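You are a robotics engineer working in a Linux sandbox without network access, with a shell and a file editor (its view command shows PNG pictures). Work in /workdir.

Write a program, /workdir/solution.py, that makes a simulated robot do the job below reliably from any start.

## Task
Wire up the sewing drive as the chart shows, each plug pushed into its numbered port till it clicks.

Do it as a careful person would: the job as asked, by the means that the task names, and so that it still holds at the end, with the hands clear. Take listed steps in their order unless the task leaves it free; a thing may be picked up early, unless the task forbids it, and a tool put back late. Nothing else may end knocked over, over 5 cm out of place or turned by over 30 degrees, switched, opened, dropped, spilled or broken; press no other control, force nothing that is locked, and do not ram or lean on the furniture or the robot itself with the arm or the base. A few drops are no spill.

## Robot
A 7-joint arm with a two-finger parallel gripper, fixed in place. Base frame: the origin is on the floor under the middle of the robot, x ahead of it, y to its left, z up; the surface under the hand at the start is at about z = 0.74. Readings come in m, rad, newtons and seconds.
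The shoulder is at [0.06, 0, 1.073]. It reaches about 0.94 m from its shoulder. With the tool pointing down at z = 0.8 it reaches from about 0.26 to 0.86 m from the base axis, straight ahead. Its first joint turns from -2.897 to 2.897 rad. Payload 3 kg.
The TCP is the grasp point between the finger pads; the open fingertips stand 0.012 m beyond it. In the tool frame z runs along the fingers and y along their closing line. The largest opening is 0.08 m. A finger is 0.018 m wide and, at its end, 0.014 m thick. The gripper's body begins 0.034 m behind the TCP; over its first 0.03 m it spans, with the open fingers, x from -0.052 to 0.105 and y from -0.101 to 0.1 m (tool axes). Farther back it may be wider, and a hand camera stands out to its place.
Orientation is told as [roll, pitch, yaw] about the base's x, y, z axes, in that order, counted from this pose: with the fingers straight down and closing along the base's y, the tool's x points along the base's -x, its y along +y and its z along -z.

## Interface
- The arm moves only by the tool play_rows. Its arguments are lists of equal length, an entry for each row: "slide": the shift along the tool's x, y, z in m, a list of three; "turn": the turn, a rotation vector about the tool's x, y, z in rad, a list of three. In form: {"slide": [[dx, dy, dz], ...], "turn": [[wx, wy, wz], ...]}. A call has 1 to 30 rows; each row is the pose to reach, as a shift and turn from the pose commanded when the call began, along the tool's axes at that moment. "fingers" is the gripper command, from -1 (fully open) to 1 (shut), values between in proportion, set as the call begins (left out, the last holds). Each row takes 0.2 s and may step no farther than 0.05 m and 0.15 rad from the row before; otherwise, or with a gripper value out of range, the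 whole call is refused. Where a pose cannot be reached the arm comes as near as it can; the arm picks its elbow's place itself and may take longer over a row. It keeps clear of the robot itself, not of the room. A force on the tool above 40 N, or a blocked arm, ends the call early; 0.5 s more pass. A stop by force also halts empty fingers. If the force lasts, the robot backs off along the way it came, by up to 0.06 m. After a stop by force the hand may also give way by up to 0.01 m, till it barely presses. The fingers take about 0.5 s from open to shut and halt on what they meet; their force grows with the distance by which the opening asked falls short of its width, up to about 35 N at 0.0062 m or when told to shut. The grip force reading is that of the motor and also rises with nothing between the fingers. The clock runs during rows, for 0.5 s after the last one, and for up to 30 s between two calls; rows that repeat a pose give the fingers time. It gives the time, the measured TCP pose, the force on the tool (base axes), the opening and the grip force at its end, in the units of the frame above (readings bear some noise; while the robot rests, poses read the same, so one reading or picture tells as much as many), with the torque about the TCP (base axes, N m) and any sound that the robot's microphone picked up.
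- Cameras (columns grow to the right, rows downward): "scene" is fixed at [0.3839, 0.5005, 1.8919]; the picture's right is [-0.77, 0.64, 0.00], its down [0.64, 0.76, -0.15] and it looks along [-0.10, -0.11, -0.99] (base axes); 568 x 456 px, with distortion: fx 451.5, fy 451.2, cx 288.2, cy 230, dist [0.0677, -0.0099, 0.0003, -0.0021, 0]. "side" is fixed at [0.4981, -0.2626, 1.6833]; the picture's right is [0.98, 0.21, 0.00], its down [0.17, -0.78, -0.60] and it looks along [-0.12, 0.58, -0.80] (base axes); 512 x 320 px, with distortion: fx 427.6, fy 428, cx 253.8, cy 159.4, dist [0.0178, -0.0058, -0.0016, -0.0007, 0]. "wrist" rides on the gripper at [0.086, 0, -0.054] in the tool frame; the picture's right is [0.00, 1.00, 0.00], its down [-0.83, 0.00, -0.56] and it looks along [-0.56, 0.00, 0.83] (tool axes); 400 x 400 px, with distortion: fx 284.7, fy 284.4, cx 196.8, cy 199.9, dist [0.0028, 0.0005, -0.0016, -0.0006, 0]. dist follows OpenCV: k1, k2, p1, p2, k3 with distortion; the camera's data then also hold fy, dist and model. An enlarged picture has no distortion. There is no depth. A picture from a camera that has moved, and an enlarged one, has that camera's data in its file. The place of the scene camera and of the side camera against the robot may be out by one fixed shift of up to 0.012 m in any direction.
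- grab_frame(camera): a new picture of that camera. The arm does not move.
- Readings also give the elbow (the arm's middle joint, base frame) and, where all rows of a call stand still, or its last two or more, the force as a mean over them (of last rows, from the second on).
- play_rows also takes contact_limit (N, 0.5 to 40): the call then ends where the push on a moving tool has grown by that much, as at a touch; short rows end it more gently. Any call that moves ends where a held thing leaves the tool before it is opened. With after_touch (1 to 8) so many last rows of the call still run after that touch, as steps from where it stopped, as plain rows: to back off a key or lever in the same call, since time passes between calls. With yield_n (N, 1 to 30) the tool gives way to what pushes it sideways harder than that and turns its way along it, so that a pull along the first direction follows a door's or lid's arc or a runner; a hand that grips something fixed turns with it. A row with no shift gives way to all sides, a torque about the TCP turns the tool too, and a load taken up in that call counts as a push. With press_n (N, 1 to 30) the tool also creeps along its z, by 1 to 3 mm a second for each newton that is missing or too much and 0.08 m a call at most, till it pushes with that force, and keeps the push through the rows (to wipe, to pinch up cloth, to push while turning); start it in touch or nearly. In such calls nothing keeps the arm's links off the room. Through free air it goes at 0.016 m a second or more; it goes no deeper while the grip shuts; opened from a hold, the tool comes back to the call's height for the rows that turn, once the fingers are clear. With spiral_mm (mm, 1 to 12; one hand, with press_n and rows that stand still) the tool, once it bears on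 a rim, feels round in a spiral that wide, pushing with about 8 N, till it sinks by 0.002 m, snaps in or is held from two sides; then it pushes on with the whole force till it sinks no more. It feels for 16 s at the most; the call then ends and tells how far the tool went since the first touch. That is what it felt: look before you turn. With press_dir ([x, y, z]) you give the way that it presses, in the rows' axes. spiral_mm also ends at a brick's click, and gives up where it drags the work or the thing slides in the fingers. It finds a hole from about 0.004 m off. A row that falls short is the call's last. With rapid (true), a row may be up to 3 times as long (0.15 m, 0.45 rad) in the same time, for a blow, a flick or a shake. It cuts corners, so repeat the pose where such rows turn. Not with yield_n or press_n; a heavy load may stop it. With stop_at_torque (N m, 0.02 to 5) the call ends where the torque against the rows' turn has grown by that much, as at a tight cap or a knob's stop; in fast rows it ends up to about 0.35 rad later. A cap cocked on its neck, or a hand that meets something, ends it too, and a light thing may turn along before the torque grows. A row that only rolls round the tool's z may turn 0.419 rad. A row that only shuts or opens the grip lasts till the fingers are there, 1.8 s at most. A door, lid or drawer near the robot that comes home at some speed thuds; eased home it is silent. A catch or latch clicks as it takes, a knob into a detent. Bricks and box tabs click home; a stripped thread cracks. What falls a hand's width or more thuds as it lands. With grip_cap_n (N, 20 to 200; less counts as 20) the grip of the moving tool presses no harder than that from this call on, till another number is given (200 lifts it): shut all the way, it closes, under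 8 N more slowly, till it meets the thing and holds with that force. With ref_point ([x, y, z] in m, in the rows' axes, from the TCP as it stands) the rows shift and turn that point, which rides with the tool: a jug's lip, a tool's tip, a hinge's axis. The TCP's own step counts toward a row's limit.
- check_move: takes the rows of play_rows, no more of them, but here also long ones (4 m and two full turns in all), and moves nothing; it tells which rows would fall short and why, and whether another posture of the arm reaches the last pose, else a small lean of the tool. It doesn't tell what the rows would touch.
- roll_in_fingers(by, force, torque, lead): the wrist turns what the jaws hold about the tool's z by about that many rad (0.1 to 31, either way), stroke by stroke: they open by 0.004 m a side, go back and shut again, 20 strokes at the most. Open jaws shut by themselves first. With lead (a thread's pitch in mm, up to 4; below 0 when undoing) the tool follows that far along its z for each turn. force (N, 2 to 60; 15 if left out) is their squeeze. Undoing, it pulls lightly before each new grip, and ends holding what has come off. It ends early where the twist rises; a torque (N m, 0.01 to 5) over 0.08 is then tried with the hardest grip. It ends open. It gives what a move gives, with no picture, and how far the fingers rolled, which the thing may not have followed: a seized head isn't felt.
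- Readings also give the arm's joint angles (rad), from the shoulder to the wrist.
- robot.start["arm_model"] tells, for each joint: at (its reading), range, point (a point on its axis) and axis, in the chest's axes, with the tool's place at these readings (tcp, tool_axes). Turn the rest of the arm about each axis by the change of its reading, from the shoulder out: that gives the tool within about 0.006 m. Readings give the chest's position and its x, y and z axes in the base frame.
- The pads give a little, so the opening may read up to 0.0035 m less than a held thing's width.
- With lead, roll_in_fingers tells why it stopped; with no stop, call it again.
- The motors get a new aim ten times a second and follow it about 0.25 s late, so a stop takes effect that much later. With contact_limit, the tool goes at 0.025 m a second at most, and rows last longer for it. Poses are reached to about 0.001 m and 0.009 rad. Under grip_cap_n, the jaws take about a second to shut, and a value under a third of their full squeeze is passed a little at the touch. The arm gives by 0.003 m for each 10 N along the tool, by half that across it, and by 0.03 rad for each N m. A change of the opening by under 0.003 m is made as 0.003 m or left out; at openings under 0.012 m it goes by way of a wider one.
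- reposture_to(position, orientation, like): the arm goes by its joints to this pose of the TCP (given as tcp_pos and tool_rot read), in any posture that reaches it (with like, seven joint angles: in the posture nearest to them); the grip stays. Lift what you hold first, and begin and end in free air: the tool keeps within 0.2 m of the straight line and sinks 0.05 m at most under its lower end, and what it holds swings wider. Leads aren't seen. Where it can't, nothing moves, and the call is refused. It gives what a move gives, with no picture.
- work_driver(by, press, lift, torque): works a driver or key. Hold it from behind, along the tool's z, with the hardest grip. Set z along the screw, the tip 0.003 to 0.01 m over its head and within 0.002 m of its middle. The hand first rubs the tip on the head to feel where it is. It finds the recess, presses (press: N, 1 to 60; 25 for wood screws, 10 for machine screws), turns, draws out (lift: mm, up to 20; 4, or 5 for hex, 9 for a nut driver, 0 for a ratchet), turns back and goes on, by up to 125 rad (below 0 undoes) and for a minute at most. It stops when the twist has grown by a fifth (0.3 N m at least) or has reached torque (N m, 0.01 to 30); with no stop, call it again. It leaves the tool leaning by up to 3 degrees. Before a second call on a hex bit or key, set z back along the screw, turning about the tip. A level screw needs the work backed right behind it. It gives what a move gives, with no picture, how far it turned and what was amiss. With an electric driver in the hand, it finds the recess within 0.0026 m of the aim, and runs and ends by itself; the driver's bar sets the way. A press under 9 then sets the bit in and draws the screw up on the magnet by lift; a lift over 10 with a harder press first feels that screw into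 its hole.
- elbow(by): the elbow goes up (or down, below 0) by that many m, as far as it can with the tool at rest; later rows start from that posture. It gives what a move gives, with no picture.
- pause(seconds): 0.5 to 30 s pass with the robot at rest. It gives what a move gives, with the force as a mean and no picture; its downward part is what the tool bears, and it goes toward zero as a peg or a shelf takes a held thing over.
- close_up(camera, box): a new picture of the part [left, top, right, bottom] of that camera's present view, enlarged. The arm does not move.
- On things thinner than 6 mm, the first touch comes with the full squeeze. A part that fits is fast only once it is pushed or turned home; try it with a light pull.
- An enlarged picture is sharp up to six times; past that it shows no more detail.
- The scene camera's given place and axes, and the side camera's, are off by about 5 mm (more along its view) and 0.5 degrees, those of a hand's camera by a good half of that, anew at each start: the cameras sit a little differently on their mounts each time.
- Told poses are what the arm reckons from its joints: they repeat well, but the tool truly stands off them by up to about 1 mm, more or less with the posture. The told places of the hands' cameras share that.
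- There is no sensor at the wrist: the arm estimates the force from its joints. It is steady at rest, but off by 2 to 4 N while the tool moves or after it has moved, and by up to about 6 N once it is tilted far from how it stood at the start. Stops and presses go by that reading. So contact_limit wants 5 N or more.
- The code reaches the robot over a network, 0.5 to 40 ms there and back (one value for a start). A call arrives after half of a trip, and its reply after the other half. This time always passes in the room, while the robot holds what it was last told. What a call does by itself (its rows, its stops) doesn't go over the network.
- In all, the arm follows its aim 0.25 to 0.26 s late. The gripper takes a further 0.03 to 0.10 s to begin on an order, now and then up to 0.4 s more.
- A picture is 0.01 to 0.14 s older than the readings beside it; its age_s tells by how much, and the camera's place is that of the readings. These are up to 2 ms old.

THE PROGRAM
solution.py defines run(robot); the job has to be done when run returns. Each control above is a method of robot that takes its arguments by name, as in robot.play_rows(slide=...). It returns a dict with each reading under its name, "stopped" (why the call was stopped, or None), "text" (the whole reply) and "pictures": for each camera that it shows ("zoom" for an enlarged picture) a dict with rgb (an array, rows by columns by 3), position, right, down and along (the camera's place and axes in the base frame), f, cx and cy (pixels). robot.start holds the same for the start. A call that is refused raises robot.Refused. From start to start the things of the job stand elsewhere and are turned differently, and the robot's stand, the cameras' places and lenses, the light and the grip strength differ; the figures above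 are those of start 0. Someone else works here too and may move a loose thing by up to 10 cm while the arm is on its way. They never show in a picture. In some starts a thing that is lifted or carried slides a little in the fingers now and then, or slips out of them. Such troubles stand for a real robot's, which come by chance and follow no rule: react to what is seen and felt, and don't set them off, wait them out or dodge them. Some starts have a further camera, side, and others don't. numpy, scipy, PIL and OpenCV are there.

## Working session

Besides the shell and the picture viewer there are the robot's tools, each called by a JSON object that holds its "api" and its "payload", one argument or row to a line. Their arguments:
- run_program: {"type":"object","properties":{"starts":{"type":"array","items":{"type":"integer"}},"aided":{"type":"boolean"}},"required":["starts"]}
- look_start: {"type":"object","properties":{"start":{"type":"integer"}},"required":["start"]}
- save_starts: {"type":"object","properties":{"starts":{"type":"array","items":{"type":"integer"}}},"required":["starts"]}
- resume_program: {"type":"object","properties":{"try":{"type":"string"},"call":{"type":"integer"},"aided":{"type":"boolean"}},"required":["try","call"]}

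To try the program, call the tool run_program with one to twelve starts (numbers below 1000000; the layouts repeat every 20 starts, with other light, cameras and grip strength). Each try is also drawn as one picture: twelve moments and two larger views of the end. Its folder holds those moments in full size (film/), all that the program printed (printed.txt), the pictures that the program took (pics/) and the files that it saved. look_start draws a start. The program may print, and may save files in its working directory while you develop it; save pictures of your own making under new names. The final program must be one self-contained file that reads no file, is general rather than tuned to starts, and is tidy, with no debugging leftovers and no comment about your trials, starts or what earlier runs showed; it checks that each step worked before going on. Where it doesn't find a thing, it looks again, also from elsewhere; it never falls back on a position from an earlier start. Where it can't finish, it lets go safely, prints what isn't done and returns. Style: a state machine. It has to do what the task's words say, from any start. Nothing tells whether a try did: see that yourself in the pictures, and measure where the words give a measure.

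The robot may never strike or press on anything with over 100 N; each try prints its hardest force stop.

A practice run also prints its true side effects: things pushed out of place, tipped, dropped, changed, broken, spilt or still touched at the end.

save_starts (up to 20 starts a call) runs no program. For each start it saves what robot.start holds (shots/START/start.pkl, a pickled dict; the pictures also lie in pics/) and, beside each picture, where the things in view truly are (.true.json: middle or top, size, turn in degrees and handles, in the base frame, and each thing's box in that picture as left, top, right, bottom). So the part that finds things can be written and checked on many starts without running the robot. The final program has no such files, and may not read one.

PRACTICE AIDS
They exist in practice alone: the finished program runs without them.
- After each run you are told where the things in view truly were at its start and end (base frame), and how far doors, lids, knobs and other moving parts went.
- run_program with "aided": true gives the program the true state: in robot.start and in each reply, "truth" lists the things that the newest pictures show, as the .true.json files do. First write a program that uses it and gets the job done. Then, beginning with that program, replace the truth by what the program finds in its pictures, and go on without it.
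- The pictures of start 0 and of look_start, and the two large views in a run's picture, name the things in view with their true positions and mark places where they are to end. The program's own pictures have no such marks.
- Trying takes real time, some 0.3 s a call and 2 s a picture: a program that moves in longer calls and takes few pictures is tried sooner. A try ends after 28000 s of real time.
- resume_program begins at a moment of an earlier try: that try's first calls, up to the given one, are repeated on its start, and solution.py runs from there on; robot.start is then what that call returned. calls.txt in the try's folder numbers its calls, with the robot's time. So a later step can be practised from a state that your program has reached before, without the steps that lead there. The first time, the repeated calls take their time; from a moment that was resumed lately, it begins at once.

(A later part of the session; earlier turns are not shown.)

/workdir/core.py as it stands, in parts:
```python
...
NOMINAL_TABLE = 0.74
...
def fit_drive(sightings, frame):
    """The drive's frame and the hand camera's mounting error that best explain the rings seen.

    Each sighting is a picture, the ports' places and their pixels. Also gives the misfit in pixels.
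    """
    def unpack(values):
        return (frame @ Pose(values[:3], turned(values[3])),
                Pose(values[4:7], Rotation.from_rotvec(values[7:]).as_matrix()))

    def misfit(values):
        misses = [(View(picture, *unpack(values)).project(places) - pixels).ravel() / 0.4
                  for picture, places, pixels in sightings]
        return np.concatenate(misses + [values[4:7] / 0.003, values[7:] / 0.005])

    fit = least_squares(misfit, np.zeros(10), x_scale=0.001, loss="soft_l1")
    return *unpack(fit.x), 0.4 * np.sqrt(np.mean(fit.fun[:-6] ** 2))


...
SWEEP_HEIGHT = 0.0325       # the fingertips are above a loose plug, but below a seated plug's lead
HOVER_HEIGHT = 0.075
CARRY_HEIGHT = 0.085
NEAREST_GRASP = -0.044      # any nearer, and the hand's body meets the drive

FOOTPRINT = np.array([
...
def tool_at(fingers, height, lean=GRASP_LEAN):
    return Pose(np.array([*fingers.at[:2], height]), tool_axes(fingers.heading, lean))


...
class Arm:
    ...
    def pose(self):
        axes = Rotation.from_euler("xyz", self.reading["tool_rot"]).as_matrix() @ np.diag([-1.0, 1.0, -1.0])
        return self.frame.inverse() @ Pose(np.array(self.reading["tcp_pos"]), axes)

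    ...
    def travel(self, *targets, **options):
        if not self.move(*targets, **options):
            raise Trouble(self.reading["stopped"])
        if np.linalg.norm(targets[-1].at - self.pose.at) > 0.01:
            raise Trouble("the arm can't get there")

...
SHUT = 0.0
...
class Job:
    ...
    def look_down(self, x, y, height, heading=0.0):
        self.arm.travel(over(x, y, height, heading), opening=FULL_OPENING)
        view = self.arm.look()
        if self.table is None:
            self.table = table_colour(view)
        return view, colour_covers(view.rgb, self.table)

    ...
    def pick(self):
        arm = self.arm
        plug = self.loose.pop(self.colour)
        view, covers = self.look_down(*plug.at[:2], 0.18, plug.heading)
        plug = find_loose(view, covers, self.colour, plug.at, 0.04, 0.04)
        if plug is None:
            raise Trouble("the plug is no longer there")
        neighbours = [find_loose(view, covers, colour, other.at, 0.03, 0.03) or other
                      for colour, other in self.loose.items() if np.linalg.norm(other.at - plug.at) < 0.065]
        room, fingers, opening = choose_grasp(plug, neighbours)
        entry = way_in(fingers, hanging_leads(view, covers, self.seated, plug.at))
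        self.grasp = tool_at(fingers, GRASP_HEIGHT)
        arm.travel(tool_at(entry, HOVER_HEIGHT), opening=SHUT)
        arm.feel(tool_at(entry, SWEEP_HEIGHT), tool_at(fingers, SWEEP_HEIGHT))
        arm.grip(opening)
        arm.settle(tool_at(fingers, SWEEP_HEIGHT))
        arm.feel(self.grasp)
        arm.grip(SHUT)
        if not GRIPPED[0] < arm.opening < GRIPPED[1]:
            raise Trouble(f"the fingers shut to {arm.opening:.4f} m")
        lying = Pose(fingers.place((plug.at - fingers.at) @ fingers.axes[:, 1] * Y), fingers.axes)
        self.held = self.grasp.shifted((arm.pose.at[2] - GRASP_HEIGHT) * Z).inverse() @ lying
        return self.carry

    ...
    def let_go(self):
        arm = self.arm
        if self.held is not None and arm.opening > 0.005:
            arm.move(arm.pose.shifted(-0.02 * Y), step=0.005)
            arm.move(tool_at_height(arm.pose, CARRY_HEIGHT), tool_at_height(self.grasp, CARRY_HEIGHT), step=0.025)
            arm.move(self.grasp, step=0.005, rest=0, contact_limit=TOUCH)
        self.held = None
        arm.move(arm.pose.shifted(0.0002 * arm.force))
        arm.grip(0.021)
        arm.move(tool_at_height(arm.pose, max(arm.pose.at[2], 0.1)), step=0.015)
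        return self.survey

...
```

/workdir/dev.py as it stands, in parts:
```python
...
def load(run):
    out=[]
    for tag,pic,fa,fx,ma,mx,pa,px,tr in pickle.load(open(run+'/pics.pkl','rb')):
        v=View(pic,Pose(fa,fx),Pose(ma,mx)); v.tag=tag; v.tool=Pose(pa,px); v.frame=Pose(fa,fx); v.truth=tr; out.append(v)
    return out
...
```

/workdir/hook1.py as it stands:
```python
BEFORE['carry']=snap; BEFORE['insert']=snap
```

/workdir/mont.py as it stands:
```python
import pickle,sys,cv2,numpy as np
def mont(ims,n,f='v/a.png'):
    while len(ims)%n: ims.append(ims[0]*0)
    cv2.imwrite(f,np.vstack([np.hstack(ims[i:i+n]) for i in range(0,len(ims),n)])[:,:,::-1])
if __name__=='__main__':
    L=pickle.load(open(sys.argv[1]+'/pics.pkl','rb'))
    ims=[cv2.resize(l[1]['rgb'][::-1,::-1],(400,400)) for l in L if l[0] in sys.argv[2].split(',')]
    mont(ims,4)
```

{"api": "run_program", "payload": {
  "starts": [18,8],
  "aided": true
}}

```text
start 18: the program ran to its end; ended at 232 s after 185 calls; force stops 2, the hardest at 40 N; side effects: none; picture: runs/008_start18/film.png
truly, at the start (base frame, m): red lead middle [0.3, 0.503, 0.744]; red plug middle [0.364, 0.488, 0.748], turned -38.0 degrees; yellow lead middle [0.278, 0.491, 0.744]; yellow plug middle [0.402, 0.463, 0.748], turned -38.0 degrees; green lead middle [0.241, 0.491, 0.743]; green plug middle [0.434, 0.439, 0.748], turned -50.0 degrees; white lead middle [0.209, 0.481, 0.743]; white plug middle [0.445, 0.395, 0.748], turned -38.0 degrees; blue lead middle [0.572, 0.227, 0.744]; blue plug middle [0.546, 0.29, 0.748], turned -45.0 degrees; orange lead middle [0.567, 0.167, 0.743]; orange plug middle [0.504, 0.301, 0.748], turned -44.0 degrees; purple lead middle [0.569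, 0.15, 0.743]; purple plug middle [0.513, 0.381, 0.748], turned -51.0 degrees
truly, at the end (base frame, m): red lead middle [0.341, 0.504, 0.756]; red plug middle [0.434, 0.512, 0.78], turned -45.0 degrees; yellow lead middle [0.348, 0.475, 0.754]; yellow plug middle [0.509, 0.438, 0.78], turned -46.0 degrees; green lead middle [0.262, 0.502, 0.748]; green plug middle [0.459, 0.487, 0.78], turned -45.0 degrees; white lead middle [0.25, 0.493, 0.747]; white plug middle [0.533, 0.413, 0.78], turned -45.0 degrees; blue lead middle [0.575, 0.27, 0.756]; blue plug middle [0.583, 0.364, 0.78], turned -45.0 degrees; orange lead middle [0.577, 0.221, 0.75]; orange plug middle [0.558, 0.388, 0.78], turned -46.0 degrees; purple lead middle [0.55, 0.213, 0.748]; purple plug middle [0.484, 0.463, 0.78], turned -46.0 degrees; wiring chart middle [0.665, 0.594, 0.873], turned -45.0 degrees
chart: 1 red, 2 green, 3 purple, 4 yellow, 5 white, 6 orange, 7 blue
pick purple: stopped in row 3: the force on the tool passed its limit at 40 N (the readings are from after the stop); the commanded pose is now the measured one
pick purple: stopped in row 3: the force on the tool passed its limit at 40 N (the readings are from after the stop); the commanded pose is now the measured one

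start 8: the program ran to its end; ended at 207 s after 159 calls; force stops 0; side effects: none; picture: runs/008_start8/film.png
truly, at the start (base frame, m): red lead middle [0.339, 0.473, 0.744]; red plug middle [0.414, 0.46, 0.748], turned -51.0 degrees; yellow lead middle [0.313, 0.459, 0.744]; yellow plug middle [0.441, 0.433, 0.748], turned -46.0 degrees; green lead middle [0.261, 0.444, 0.743]; green plug middle [0.425, 0.368, 0.748], turned -52.0 degrees; white lead middle [0.241, 0.447, 0.743]; white plug middle [0.487, 0.365, 0.748], turned -52.0 degrees; blue lead middle [0.625, 0.174, 0.744]; blue plug middle [0.61, 0.226, 0.748], turned -45.0 degrees; orange lead middle [0.614, 0.125, 0.743]; orange plug middle [0.568, 0.261, 0.748], turned -42.0 degrees; purple lead middle [0.6, 0.099, 0.743]; purple plug middle [0.489, 0.313, 0.748], turned -44.0 degrees
truly, at the end (base frame, m): red lead middle [0.378, 0.467, 0.755]; red plug middle [0.47, 0.477, 0.78], turned -45.0 degrees; yellow lead middle [0.385, 0.439, 0.754]; yellow plug middle [0.544, 0.403, 0.78], turned -45.0 degrees; green lead middle [0.304, 0.466, 0.748]; green plug middle [0.495, 0.452, 0.78], turned -44.0 degrees; white lead middle [0.286, 0.456, 0.747]; white plug middle [0.569, 0.378, 0.78], turned -45.0 degrees; blue lead middle [0.609, 0.236, 0.756]; blue plug middle [0.618, 0.328, 0.78], turned -45.0 degrees; orange lead middle [0.611, 0.185, 0.751]; orange plug middle [0.594, 0.353, 0.78], turned -45.0 degrees; purple lead middle [0.594, 0.178, 0.748]; purple plug middle [0.519, 0.427, 0.78], turned -45.0 degrees; wiring chart middle [0.683, 0.584, 0.873], turned -46.0 degrees
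chart: 1 red, 2 green, 3 purple, 4 yellow, 5 white, 6 orange, 7 blue
```

```bash
cd /workdir && grep -n -A14 '^pick purple' runs/008_start18/out.txt | cut -c1-170 | head -70; grep '^pick' runs/008_start18/out.txt | tr '\n' ' '; grep -E 'expect|heard' -B1 runs/008_start18/out.txt | cut -c1-120| grep -v '^--' | head -48
```

```text
47:pick purple
48-   #36 t49 [51.3 12.  99.2] F [0.6 0.5 0.1] w79.8  {'fingers': -1.0}
49-   #37 pic 12 true (42.0 -49.1 10.0 h-5.5)
50-   #38 t51 [47.9 -1.6 95.5] F [-0.1  0.3  0.5] w11.7 stopped in row 3: the force on the tool passed its limit at 40 N (the readings are from after the stop); the comma
51-  !! Trouble('stopped in row 3: the force on the tool passed its limit at 40 N (the readings are from after the stop); the commanded pose is now the measured one')
52-let_go purple
53-   #39 t52 [47.9 -1.6 95.5] F [-0.1  0.2  0.6] w11.7  
54-   #40 t53 [47.9 -1.6 95.5] F [-0.1  0.4  0.7] w20.7  {'fingers': 0.475}
55-   #41 t54 [ 47.7  -1.9 100.5] F [0.1 0.  0.7] w20.7  
56-survey purple
57-   #42 t56 [  0.4 -57.5 280.1] F [-0.5  1.2  0. ] w80.1  {'fingers': -1.0}
58-   #43 pic 13 true (42.0 -49.1 10.0 h-5.5)
59:pick purple
60-   #44 t58 [49.2 12.6 98.7] F [-1.2  0.1 -0.1] w80.1  {'fingers': -1.0}
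61-   #45 pic 14 true (42.0 -49.1 10.0 h-5.5)
62-   #46 t59 [48.4 -1.7 95.4] F [ 0.8 -2.   2.4] w16.2 stopped in row 3: the force on the tool passed its limit at 40 N (the readings are from after the stop); the comma
63-  !! Trouble('stopped in row 3: the force on the tool passed its limit at 40 N (the readings are from after the stop); the commanded pose is now the measured one')
64-let_go purple
65-   #47 t60 [47.4 -2.5 96.3] F [ 0.9  0.6 -0.3] w16.2  
66-   #48 t61 [47.5 -2.6 96.3] F [ 0.9  0.6 -0.2] w21.0  {'fingers': 0.475}
67-   #49 t62 [47.7 -2.4 99.6] F [ 0.2  0.6 -0.5] w21.0  
68-survey purple
69-   #50 t64 [-2.000e-01 -5.830e+01  2.799e+02] F [-0.3  0.4 -0.2] w80.1  {'fingers': -1.0}
70-   #51 pic 15 true (42.0 -49.1 10.0 h-5.5)
71:pick purple
72-   #52 t66 [50.8 11.8 99.1] F [ 1.1  0.2 -1.4] w80.1  {'fingers': -1.0}
73-   #53 pic 16 true (42.0 -49.1 10.0 h-5.5)
74-   #54 t68 [ 42.6 -52.2  75.5] F [-1.8 -1.1  2.2] w0.0  {'fingers': 1.0}
75-   #55 t71 [ 42.4 -52.7  32.1] F [0.9 0.6 1. ] w0.0  {'contact_limit': 7.0}
76-   #56 t72 [ 42.4 -52.7  32.1] F [0.8 0.6 1.3] w21.9  {'fingers': 0.45000000000000007}
77-   #57 t73 [ 42.9 -51.8  33. ] F [0.1 0.6 1. ] w21.9  
78-   #58 t74 [ 43.6 -53.4  32.1] F [ 0.2 -0.8  0.6] w21.9  
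79-   #59 t75 [ 42.1 -52.2  18.7] F [-0.5 -1.1  1.5] w21.9  {'contact_limit': 7.0}
80-   #60 t76 [ 42.  -52.2  18.6] F [-0.6 -1.   1.6] w15.3  {'fingers': 1.0}
81-carry purple
82-   #61 pic 17 true (40.6 -49.1 11.0 h-5.5)
83-   #62 pic 18 true (40.6 -49.1 11.0 h-5.5)
84-   expect (42.3 -49.3 8.0 h-5.7)
85-   #63 t78 [-35.  -42.1  84.9] F [-1.  -1.3  0.8] w15.3  
pick green pick purple pick purple pick purple pick white pick yellow pick red pick orange pick blue    #23 pic 8 true (-56.2 -64.9 10.0 h-5.5)
   expect (-55.2 -65.4 8.0 h-5.2)
   #29 pic 10 true (-71.3 -28.9 43.0 h-0.5)
   expect (-69.7 -29.5 41.0 h-0.2)
   #30 t41 [-70.4 -16.1  49.1] F [  0.2 -16.1   4.3] w15.3 heard: snap  {'contact_limit': 25.0}
   #62 pic 18 true (40.6 -49.1 11.0 h-5.5)
   expect (42.3 -49.3 8.0 h-5.7)
   #66 pic 20 true (-36.0 -30.0 43.0 h-0.5)
   expect (-35.0 -29.7 40.0 h0.2)
   #67 t85 [-35.5 -15.3  49.6] F [ -0.4 -10.7   0.8] w15.3 heard: snap  {'contact_limit': 25.0}
   #82 pic 24 true (-16.3 -88.6 10.0 h7.5)
   expect (-15.3 -89.2 8.0 h7.1)
   #86 pic 26 true (34.0 -28.7 42.0 h0.5)
   expect (34.8 -29.9 39.8 h0.0)
   #87 t112 [ 34.5 -15.8  50.7] F [-2.  -9.7  1.2] w15.3 heard: snap  {'contact_limit': 25.0}
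   #103 pic 30 true (-95.0 -70.2 11.0 h6.5)
   expect (-93.1 -71.6 8.0 h7.4)
   #109 pic 32 true (-0.6 -28.3 43.0 h-0.5)
   expect (0.6 -29.5 40.0 h-0.1)
   #110 t140 [ -0.4 -16.9  50. ] F [ -1.5 -13.9   2.9] w15.3 heard: snap  {'contact_limit': 25.0}
   #126 pic 36 true (-140.2 -80.5 10.0 h8.5)
   expect (-138.7 -81.4 8.0 h8.0)
   #132 pic 38 true (-106.7 -30.7 42.0 h0.5)
   expect (-105.3 -30.7 39.7 h0.1)
   #133 t168 [-105.2  -16.5   49.3] F [ -0.8 -13.9   0.9] w15.3 heard: snap  {'contact_limit': 25.0}
   #147 pic 42 true (92.1 -110.9 11.0 h0.5)
   expect (93.2 -111.1 8.0 h0.5)
   #153 pic 44 true (68.7 -29.1 42.0 h-0.5)
   expect (70.1 -29.5 39.4 h0.1)
   #154 t195 [ 69.5 -15.6  49.2] F [-2.7 -8.3 -0.1] w15.3 heard: snap  {'contact_limit': 25.0}
   #168 pic 48 true (128.6 -89.4 10.0 h0.5)
   expect (130.0 -90.3 8.0 h-0.2)
   #173 pic 50 true (104.0 -28.8 42.0 h0.5)
   expect (104.9 -29.6 39.8 h-0.2)
   #174 t221 [104.7 -14.8  50.8] F [ -0.3 -10.1   1.2] w15.3 heard: snap  {'contact_limit': 25.0}
```

View /workdir/runs/008_start18/film.png

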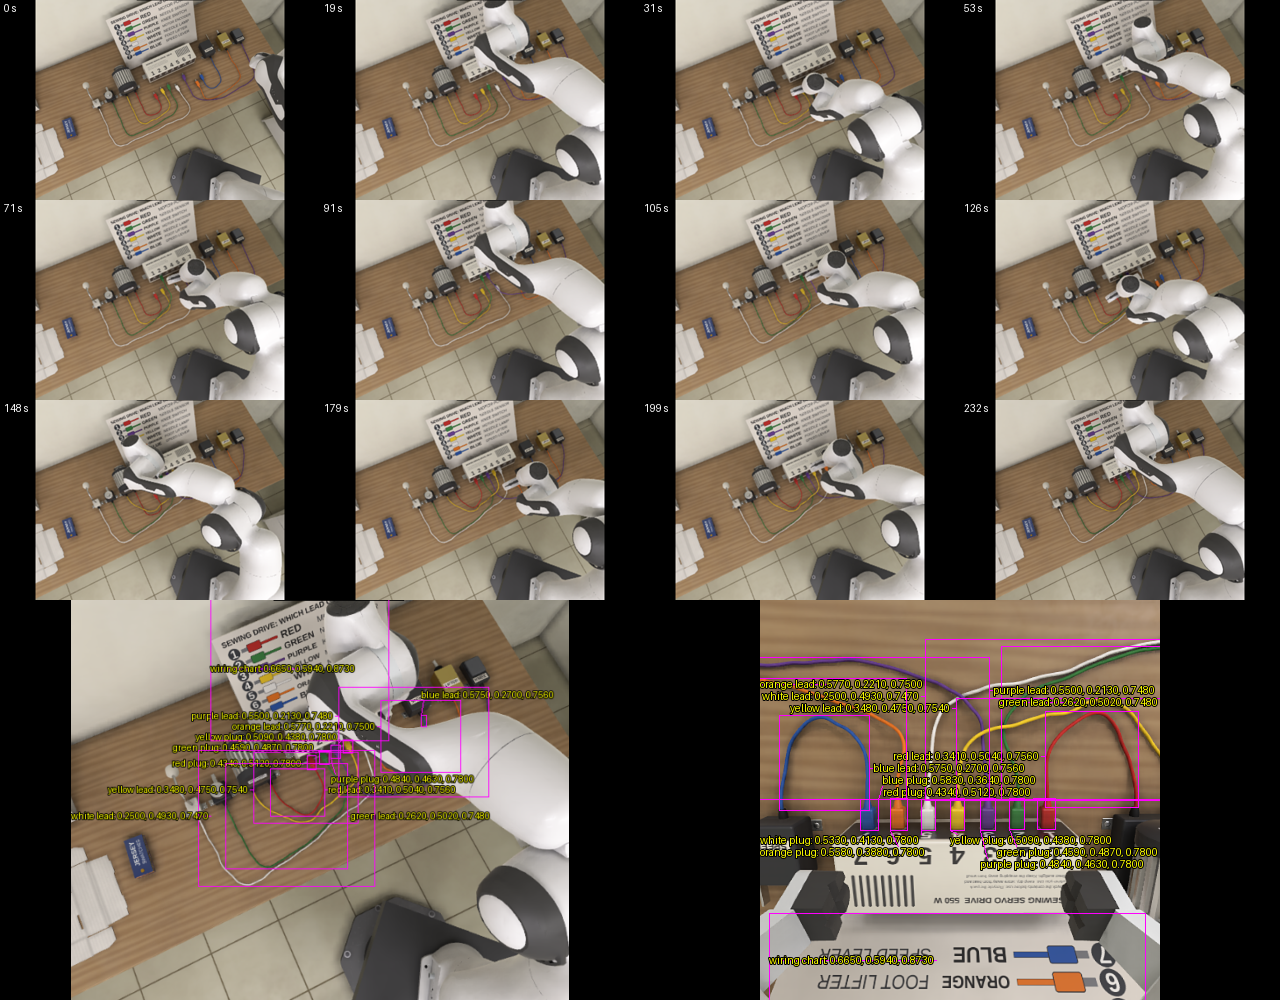

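```bash
cd /workdir && cat > show.py <<'E'
import pickle,sys,cv2,numpy as np
from mont import mont
ims=[]
for arg in sys.argv[1:]:
    run,tags=arg.split('=')
    L=pickle.load(open('runs/'+run+'/pics.pkl','rb'))
    for t in tags.split(','):
        for i,l in enumerate(L):
            if (t.isdigit() and int(t)==i) or (not t.isdigit() and l[0].startswith(t)):
                im=np.ascontiguousarray(cv2.resize(l[1]['rgb'][::-1,::-1],(400,400),interpolation=cv2.INTER_AREA)); cv2.putText(im,f'{i} {l[0]}',(4,392),0,.5,(255,255,255),1); ims.append(im)
mont(ims,min(4,len(ims)))
E
python3 show.py 008_start18=pick:white,carry:white,insert:white 008_start8=pick:purple,carry:purple,insert:purple 008_start8=inspect; grep -A12 '^pick white' runs/008_start18/out.txt | cut -c1-120;  grep -A10 '^pick purple' runs/008_start8/out.txt | cut -c1-120
```

```text
pick white
   #73 t93 [-21.2 -27.4  99. ] F [-0.5 -0.5 -0.4] w80.1  {'fingers': -1.0}
   #74 pic 22 true (-15.6 -87.8 10.0 h7.5)
   #75 t95 [  1.4 -90.4  76. ] F [-0.1 -0.3  0.5] w0.0  {'fingers': 1.0}
   #76 t98 [-14.8 -91.7  31.3] F [ 1.6 -1.5  1.3] w0.0  {'contact_limit': 7.0}
   #77 t100 [-14.8 -91.7  31.3] F [ 1.9 -1.   1.3] w21.9  {'fingers': 0.45000000000000007}
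   #78 t100 [-14.8 -91.4  32.6] F [ 1.1 -1.4  1. ] w21.9  
   #79 t101 [-15.  -92.   18.8] F [-0.2 -1.1  0.7] w21.9  {'contact_limit': 7.0}
   #80 t103 [-15.  -92.1  18.7] F [ 0.2 -1.1  0.1] w15.3  {'fingers': 1.0}
carry white
   #81 pic 23 true (-16.3 -88.6 10.0 h7.5)
   #82 pic 24 true (-16.3 -88.6 10.0 h7.5)
   expect (-15.3 -89.2 8.0 h7.1)
pick purple
   #34 t48 [ 23.  -52.2  99.6] F [0.8 0.1 0.3] w80.0  {'fingers': -1.0}
   #35 pic 12 true (24.8 -114.7 9.2 h1.0)
   #36 t50 [  24.1 -118.2   75.3] F [1.3 0.4 0.6] w0.0  {'fingers': 1.0}
   #37 t52 [  24.5 -118.    32.3] F [0.4 0.3 0.2] w0.0  {'contact_limit': 7.0}
   #38 t53 [  24.6 -118.1   32.3] F [0.3 0.4 0.1] w22.1  {'fingers': 0.45000000000000007}
   #39 t55 [  24.6 -118.    18.4] F [0.2 0.8 0.6] w22.1  {'contact_limit': 7.0}
   #40 t56 [  24.5 -118.    18.3] F [-0.1  0.8  0.4] w15.4  {'fingers': 1.0}
carry purple
   #41 pic 13 true (24.8 -114.7 9.2 h1.0)
   #42 pic 14 true (24.8 -114.7 9.2 h1.0)
```

View /workdir/v/a.png

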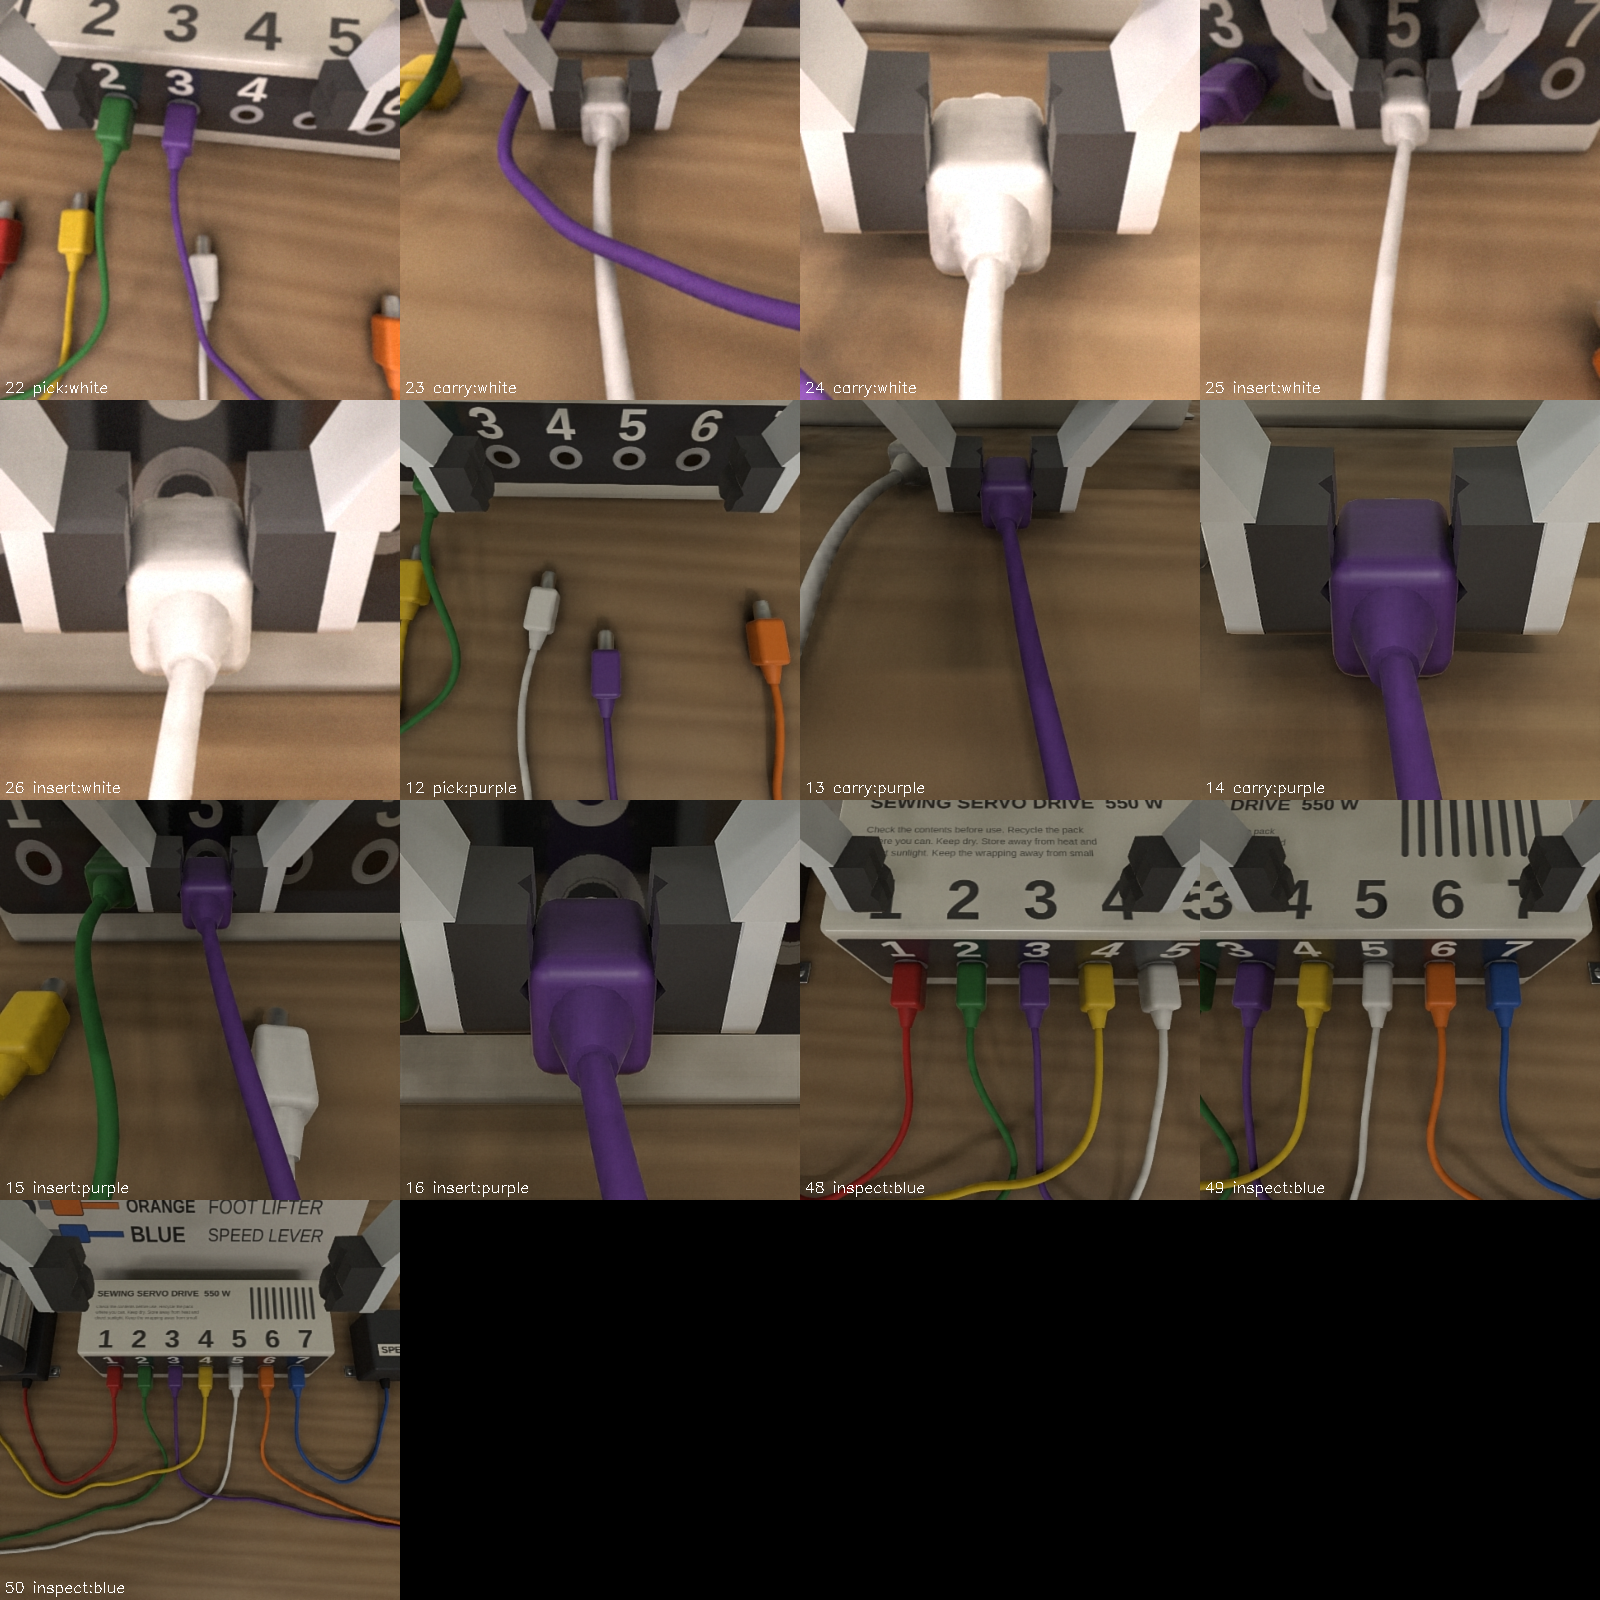

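```bash
cd /workdir && python3 - <<'E'
s=open('src/80_job.py').read()
s=s.replace("self.look_down(*plug.at[:2], 0.18, plug.heading)","self.look_down(*plug.at[:2], 0.22, plug.heading)")
s=s.replace("arm.travel(tool_at(entry, HOVER_HEIGHT), opening=SHUT)","arm.travel(tool_at(entry, CLEAR_HEIGHT), tool_at(entry, HOVER_HEIGHT), opening=SHUT)")
s=s.replace("max(arm.pose.at[2], 0.1)","max(arm.pose.at[2], CLEAR_HEIGHT)")
open('src/80_job.py','w').write(s)
s=open('src/60_plan.py').read()
s=s.replace("HOVER_HEIGHT = 0.075","HOVER_HEIGHT = 0.065").replace("CARRY_HEIGHT = 0.085\n","CARRY_HEIGHT = 0.085\nCLEAR_HEIGHT = 0.115\n")
open('src/60_plan.py','w').write(s)
s=open('src/30_drive.py').read()
s=s.replace("""        return np.concatenate(misses + [values[4:7] / 0.003, values[7:] / 0.005])""","""        height = frame.at[2] + values[2] - NOMINAL_TABLE
        return np.concatenate(misses + [values[4:7] / 0.003, values[7:] / 0.005, [height / 0.001]])""").replace("fit.fun[:-6]","fit.fun[:-7]")
open('src/30_drive.py','w').write(s)
E
./build.sh; cat core.py devlog.py hook1.py > solution.py; python3 -c "import solution"
```

```text
(no output)
```

{"api": "run_program", "payload": {
  "starts": [1,2,3,4,5,6,7,9],
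  "aided": true
}}

```text
start 1: the program ran to its end; ended at 274 s after 213 calls; force stops 0; side effects: none; picture: runs/009_start1/film.png
truly, at the start (base frame, m): red lead middle [0.313, 0.557, 0.744]; red plug middle [0.367, 0.539, 0.748], turned -50.0 degrees; yellow lead middle [0.306, 0.543, 0.744]; yellow plug middle [0.431, 0.536, 0.748], turned -48.0 degrees; green lead middle [0.267, 0.519, 0.743]; green plug middle [0.446, 0.449, 0.748], turned -50.0 degrees; white lead middle [0.243, 0.512, 0.743]; white plug middle [0.484, 0.405, 0.748], turned -38.0 degrees; blue lead middle [0.605, 0.265, 0.744]; blue plug middle [0.578, 0.331, 0.748], turned -45.0 degrees; orange lead middle [0.606, 0.21, 0.743]; orange plug middle [0.539, 0.357, 0.748], turned -41.0 degrees; purple lead middle [0.605, 0.172, 0.743]; purple plug middle [0.513, 0.386, 0.748], turned -44.0 degrees
truly, at the end (base frame, m): red lead middle [0.377, 0.538, 0.755]; red plug middle [0.47, 0.547, 0.779], turned -45.0 degrees; yellow lead middle [0.385, 0.507, 0.754]; yellow plug middle [0.544, 0.473, 0.779], turned -45.0 degrees; green lead middle [0.294, 0.545, 0.748]; green plug middle [0.495, 0.523, 0.78], turned -45.0 degrees; white lead middle [0.281, 0.533, 0.747]; white plug middle [0.569, 0.449, 0.78], turned -45.0 degrees; blue lead middle [0.61, 0.305, 0.756]; blue plug middle [0.618, 0.399, 0.78], turned -45.0 degrees; orange lead middle [0.617, 0.252, 0.75]; orange plug middle [0.594, 0.424, 0.78], turned -45.0 degrees; purple lead middle [0.595, 0.25, 0.748]; purple plug middle [0.519, 0.498, 0.78], turned -45.0 degrees; wiring chart middle [0.724, 0.62, 0.873], turned -45.0 degrees
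chart: 1 red, 2 green, 3 purple, 4 yellow, 5 white, 6 orange, 7 blue
insert green: no click
carry blue: stopped in row 5: the held thing left the tool; the commanded pose is now the measured one

start 2: the program ran to its end; ended at 218 s after 168 calls; force stops 0; side effects: none; picture: runs/009_start2/film.png
truly, at the start (base frame, m): red lead middle [0.252, 0.468, 0.744]; red plug middle [0.303, 0.44, 0.748], turned -41.0 degrees; yellow lead middle [0.223, 0.461, 0.744]; yellow plug middle [0.338, 0.427, 0.748], turned -49.0 degrees; green lead middle [0.2, 0.453, 0.743]; green plug middle [0.378, 0.404, 0.748], turned -45.0 degrees; white lead middle [0.176, 0.446, 0.743]; white plug middle [0.43, 0.348, 0.748], turned -44.0 degrees; blue lead middle [0.557, 0.169, 0.744]; blue plug middle [0.536, 0.219, 0.748], turned -39.0 degrees; orange lead middle [0.547, 0.143, 0.743]; orange plug middle [0.522, 0.29, 0.748], turned -47.0 degrees; purple lead middle [0.542, 0.107, 0.743]; purple plug middle [0.476, 0.331, 0.748], turned -40.0 degrees; wiring chart middle [0.613, 0.562, 0.873], turned -49.0 degrees
truly, at the end (base frame, m): red lead middle [0.306, 0.468, 0.756]; red plug middle [0.399, 0.477, 0.78], turned -45.0 degrees; yellow lead middle [0.315, 0.437, 0.754]; yellow plug middle [0.473, 0.403, 0.78], turned -45.0 degrees; green lead middle [0.23, 0.465, 0.749]; green plug middle [0.424, 0.452, 0.78], turned -45.0 degrees; white lead middle [0.211, 0.457, 0.747]; white plug middle [0.498, 0.378, 0.78], turned -45.0 degrees; blue lead middle [0.538, 0.236, 0.756]; blue plug middle [0.547, 0.329, 0.78], turned -46.0 degrees; orange lead middle [0.541, 0.185, 0.751]; orange plug middle [0.523, 0.353, 0.78], turned -45.0 degrees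; purple lead middle [0.522, 0.178, 0.748]; purple plug middle [0.449, 0.427, 0.78], turned -45.0 degrees; wiring chart middle [0.613, 0.562, 0.873], turned -49.0 degrees
chart: 1 red, 2 green, 3 purple, 4 yellow, 5 white, 6 orange, 7 blue

start 3: the program ran to its end; ended at 388 s after 272 calls; force stops 0; side effects: none; picture: runs/009_start3/film.png
truly, at the start (base frame, m): red lead middle [0.314, 0.543, 0.744]; red plug middle [0.361, 0.503, 0.748], turned -53.0 degrees; yellow lead middle [0.312, 0.524, 0.744]; yellow plug middle [0.436, 0.488, 0.748], turned -39.0 degrees; green lead middle [0.282, 0.527, 0.743]; green plug middle [0.487, 0.464, 0.748], turned -48.0 degrees; white lead middle [0.238, 0.508, 0.743]; white plug middle [0.475, 0.387, 0.748], turned -47.0 degrees; blue lead middle [0.608, 0.257, 0.744]; blue plug middle [0.581, 0.314, 0.748], turned -47.0 degrees; orange lead middle [0.604, 0.201, 0.743]; orange plug middle [0.546, 0.332, 0.748], turned -46.0 degrees; purple lead middle [0.611, 0.177, 0.743]; purple plug middle [0.548, 0.41, 0.748], turned -40.0 degrees
truly, at the end (base frame, m): red lead middle [0.376, 0.539, 0.756]; red plug middle [0.47, 0.548, 0.78], turned -45.0 degrees; yellow lead middle [0.382, 0.511, 0.753]; yellow plug middle [0.544, 0.473, 0.78], turned -45.0 degrees; green lead middle [0.29, 0.543, 0.748]; green plug middle [0.495, 0.523, 0.78], turned -45.0 degrees; white lead middle [0.283, 0.53, 0.747]; white plug middle [0.569, 0.449, 0.78], turned -45.0 degrees; blue lead middle [0.61, 0.305, 0.756]; blue plug middle [0.618, 0.399, 0.78], turned -45.0 degrees; orange lead middle [0.612, 0.257, 0.751]; orange plug middle [0.594, 0.424, 0.78], turned -45.0 degrees; purple lead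 middle [0.589, 0.248, 0.748]; purple plug middle [0.519, 0.498, 0.78], turned -45.0 degrees; wiring chart middle [0.701, 0.63, 0.873], turned -45.0 degrees
chart: 1 red, 2 green, 3 purple, 4 yellow, 5 white, 6 orange, 7 blue
insert red: no click
pick red: stopped in row 3: the force on the tool changed by as much as was asked; the commanded pose now lies on the row's line, as far along as the tool got
pick red: stopped in row 3: the force on the tool changed by as much as was asked; the commanded pose now lies on the row's line, as far along as the tool got
pick white: stopped in row 8: the force on the tool changed by as much as was asked; the commanded pose now lies on the row's line, as far along as the tool got
pick white: stopped in row 8: the force on the tool changed by as much as was asked; the commanded pose now lies on the row's line, as far along as the tool got
pick white: stopped in row 8: the force on the tool changed by as much as was asked; the commanded pose now lies on the row's line, as far along as the tool got
pick white: stopped in row 2: the force on the tool changed by as much as was asked; the commanded pose now lies on the row's line, as far along as the tool got
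carry white: stopped in row 5: the held thing left the tool; the commanded pose is now the measured one

start 4: the program ran to its end; ended at 275 s after 218 calls; force stops 0; side effects: none; picture: runs/009_start4/film.png
truly, at the start (base frame, m): red lead middle [0.299, 0.511, 0.744]; red plug middle [0.365, 0.507, 0.748], turned -41.0 degrees; yellow lead middle [0.263, 0.495, 0.744]; yellow plug middle [0.377, 0.468, 0.748], turned -43.0 degrees; green lead middle [0.238, 0.488, 0.743]; green plug middle [0.421, 0.434, 0.748], turned -44.0 degrees; white lead middle [0.214, 0.484, 0.743]; white plug middle [0.475, 0.388, 0.748], turned -45.0 degrees; blue lead middle [0.592, 0.223, 0.744]; blue plug middle [0.598, 0.286, 0.748], turned -51.0 degrees; orange lead middle [0.578, 0.188, 0.743]; orange plug middle [0.533, 0.345, 0.748], turned -48.0 degrees; purple lead middle [0.57, 0.137, 0.743]; purple plug middle [0.484, 0.348, 0.748], turned -44.0 degrees
truly, at the end (base frame, m): red lead middle [0.342, 0.503, 0.755]; red plug middle [0.434, 0.512, 0.78], turned -45.0 degrees; yellow lead middle [0.351, 0.473, 0.754]; yellow plug middle [0.509, 0.438, 0.78], turned -45.0 degrees; green lead middle [0.262, 0.504, 0.748]; green plug middle [0.459, 0.488, 0.78], turned -45.0 degrees; white lead middle [0.244, 0.494, 0.747]; white plug middle [0.533, 0.413, 0.78], turned -45.0 degrees; blue lead middle [0.574, 0.271, 0.756]; blue plug middle [0.583, 0.364, 0.78], turned -45.0 degrees; orange lead middle [0.585, 0.214, 0.751]; orange plug middle [0.558, 0.389, 0.78], turned -45.0 degrees; purple lead middle [0.561, 0.212, 0.748]; purple plug middle [0.484, 0.463, 0.78], turned -45.0 degrees; wiring chart middle [0.715, 0.555, 0.873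], turned -44.0 degrees
chart: 1 red, 2 green, 3 purple, 4 yellow, 5 white, 6 orange, 7 blue
carry white: stopped in row 4: the held thing left the tool; the commanded pose is now the measured one
insert blue: no click

start 5: the program ran to its end; ended at 310 s after 234 calls; force stops 0; side effects: none; picture: runs/009_start5/film.png
truly, at the start (base frame, m): red lead middle [0.339, 0.537, 0.744]; red plug middle [0.412, 0.516, 0.748], turned -51.0 degrees; yellow lead middle [0.313, 0.527, 0.744]; yellow plug middle [0.444, 0.49, 0.748], turned -47.0 degrees; green lead middle [0.278, 0.523, 0.743]; green plug middle [0.477, 0.454, 0.748], turned -47.0 degrees; white lead middle [0.238, 0.51, 0.743]; white plug middle [0.474, 0.396, 0.748], turned -52.0 degrees; blue lead middle [0.608, 0.247, 0.744]; blue plug middle [0.565, 0.295, 0.748], turned -39.0 degrees; orange lead middle [0.617, 0.214, 0.743]; orange plug middle [0.596, 0.362, 0.748], turned -49.0 degrees; purple lead middle [0.615, 0.176, 0.743]; purple plug middle [0.558, 0.394, 0.748], turned -39.0 degrees
truly, at the end (base frame, m): red lead middle [0.378, 0.538, 0.755]; red plug middle [0.47, 0.548, 0.78], turned -45.0 degrees; yellow lead middle [0.383, 0.511, 0.753]; yellow plug middle [0.544, 0.473, 0.78], turned -45.0 degrees; green lead middle [0.289, 0.543, 0.747]; green plug middle [0.495, 0.523, 0.78], turned -45.0 degrees; white lead middle [0.291, 0.522, 0.747]; white plug middle [0.569, 0.449, 0.78], turned -45.0 degrees; blue lead middle [0.61, 0.305, 0.757]; blue plug middle [0.618, 0.398, 0.78], turned -45.0 degrees; orange lead middle [0.611, 0.254, 0.752]; orange plug middle [0.594, 0.424, 0.78], turned -45.0 degrees; purple lead middle [0.587, 0.258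, 0.749]; purple plug middle [0.519, 0.498, 0.78], turned -45.0 degrees; wiring chart middle [0.693, 0.633, 0.873], turned -45.0 degrees
chart: 1 red, 2 green, 3 purple, 4 yellow, 5 white, 6 orange, 7 blue
insert purple: no click
carry orange: stopped in row 4: the held thing left the tool; the commanded pose is now the measured one
insert blue: no click

start 6: the program ran to its end; ended at 314 s after 242 calls; force stops 0; side effects: none; picture: runs/009_start6/film.png
truly, at the start (base frame, m): red lead middle [0.365, 0.427, 0.744]; red plug middle [0.425, 0.391, 0.748], turned -48.0 degrees; yellow lead middle [0.357, 0.418, 0.744]; yellow plug middle [0.488, 0.393, 0.748], turned -40.0 degrees; green lead middle [0.323, 0.423, 0.743]; green plug middle [0.526, 0.365, 0.748], turned -40.0 degrees; white lead middle [0.272, 0.403, 0.743]; white plug middle [0.498, 0.296, 0.748], turned -42.0 degrees; blue lead middle [0.639, 0.151, 0.744]; blue plug middle [0.598, 0.209, 0.748], turned -40.0 degrees; orange lead middle [0.644, 0.122, 0.743]; orange plug middle [0.605, 0.285, 0.748], turned -43.0 degrees; purple lead middle [0.645, 0.094, 0.743]; purple plug middle [0.557, 0.338, 0.748], turned -46.0 degrees
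truly, at the end (base frame, m): red lead middle [0.411, 0.433, 0.756]; red plug middle [0.504, 0.441, 0.78], turned -46.0 degrees; yellow lead middle [0.418, 0.405, 0.752]; yellow plug middle [0.579, 0.368, 0.78], turned -45.0 degrees; green lead middle [0.342, 0.426, 0.748]; green plug middle [0.529, 0.416, 0.781], turned -44.0 degrees; white lead middle [0.327, 0.418, 0.746]; white plug middle [0.604, 0.342, 0.779], turned -43.0 degrees; blue lead middle [0.646, 0.199, 0.757]; blue plug middle [0.654, 0.293, 0.78], turned -44.0 degrees; orange lead middle [0.646, 0.147, 0.75]; orange plug middle [0.628, 0.318, 0.78], turned -45.0 degrees; purple lead middle [0.637, 0.133, 0.747]; purple plug middle [0.554, 0.392, 0.779], turned -45.0 degrees; wiring chart middle [0.749, 0.506, 0.873], turned -45.0 degrees
chart: 1 red, 2 green, 3 purple, 4 yellow, 5 white, 6 orange, 7 blue
insert green: no click
insert purple: no click
insert blue: no click

start 7: the program ran to its end; ended at 270 s after 207 calls; force stops 0; side effects: none; picture: runs/009_start7/film.png
truly, at the start (base frame, m): red lead middle [0.32, 0.538, 0.744]; red plug middle [0.368, 0.507, 0.748], turned -42.0 degrees; yellow lead middle [0.308, 0.525, 0.744]; yellow plug middle [0.431, 0.49, 0.748], turned -42.0 degrees; green lead middle [0.272, 0.52, 0.743]; green plug middle [0.458, 0.45, 0.748], turned -50.0 degrees; white lead middle [0.245, 0.515, 0.743]; white plug middle [0.499, 0.409, 0.748], turned -46.0 degrees; blue lead middle [0.62, 0.247, 0.744]; blue plug middle [0.596, 0.301, 0.748], turned -41.0 degrees; orange lead middle [0.621, 0.213, 0.743]; orange plug middle [0.598, 0.363, 0.748], turned -43.0 degrees; purple lead middle [0.599, 0.165, 0.743]; purple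 plug middle [0.505, 0.357, 0.748], turned -49.0 degrees
truly, at the end (base frame, m): red lead middle [0.376, 0.539, 0.756]; red plug middle [0.47, 0.548, 0.78], turned -45.0 degrees; yellow lead middle [0.384, 0.51, 0.754]; yellow plug middle [0.544, 0.474, 0.78], turned -45.0 degrees; green lead middle [0.297, 0.539, 0.748]; green plug middle [0.494, 0.523, 0.78], turned -45.0 degrees; white lead middle [0.281, 0.531, 0.747]; white plug middle [0.568, 0.449, 0.78], turned -45.0 degrees; blue lead middle [0.609, 0.307, 0.757]; blue plug middle [0.618, 0.399, 0.78], turned -45.0 degrees; orange lead middle [0.61, 0.257, 0.752]; orange plug middle [0.593, 0.424, 0.78], turned -45.0 degrees; purple lead middle [0.601, 0.249, 0.748]; purple plug middle [0.519, 0.498, 0.78], turned -45.0 degrees; wiring chart middle [0.704, 0.628, 0.873], turned -45.0 degrees
chart: 1 red, 2 green, 3 purple, 4 yellow, 5 white, 6 orange, 7 blue
carry red: stopped in row 4: the held thing left the tool; the commanded pose is now the measured one
insert red: no click

start 9: the program ran to its end; ended at 353 s after 257 calls; force stops 0; side effects: none; picture: runs/009_start9/film.png
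truly, at the start (base frame, m): red lead middle [0.322, 0.546, 0.744]; red plug middle [0.377, 0.527, 0.748], turned -44.0 degrees; yellow lead middle [0.287, 0.522, 0.744]; yellow plug middle [0.389, 0.472, 0.748], turned -50.0 degrees; green lead middle [0.263, 0.516, 0.743]; green plug middle [0.417, 0.447, 0.748], turned -43.0 degrees; white lead middle [0.248, 0.516, 0.743]; white plug middle [0.51, 0.435, 0.748], turned -41.0 degrees; blue lead middle [0.615, 0.262, 0.744]; blue plug middle [0.599, 0.332, 0.748], turned -39.0 degrees; orange lead middle [0.607, 0.218, 0.743]; orange plug middle [0.55, 0.369, 0.748], turned -47.0 degrees; purple lead middle [0.609, 0.175, 0.743]; purple plug middle [0.529, 0.398, 0.748], turned -40.0 degrees
truly, at the end (base frame, m): red lead middle [0.378, 0.538, 0.755]; red plug middle [0.47, 0.547, 0.779], turned -44.0 degrees; yellow lead middle [0.39, 0.507, 0.754]; yellow plug middle [0.544, 0.474, 0.78], turned -45.0 degrees; green lead middle [0.307, 0.536, 0.749]; green plug middle [0.494, 0.523, 0.78], turned -45.0 degrees; white lead middle [0.28, 0.524, 0.747]; white plug middle [0.568, 0.449, 0.78], turned -46.0 degrees; blue lead middle [0.609, 0.306, 0.758]; blue plug middle [0.617, 0.398, 0.781], turned -45.0 degrees; orange lead middle [0.618, 0.251, 0.75]; orange plug middle [0.593, 0.424, 0.78], turned -46.0 degrees; purple lead middle [0.594, 0.251, 0.748]; purple plug middle [0.519, 0.498, 0.78], turned -45.0 degrees; wiring chart middle [0.678, 0.649, 0.873], turned -46.0 degrees
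chart: 1 red, 2 green, 3 purple, 4 yellow, 5 white, 6 orange, 7 blue
insert green: no click
insert yellow: no click
insert blue: no click
insert blue: no click
```

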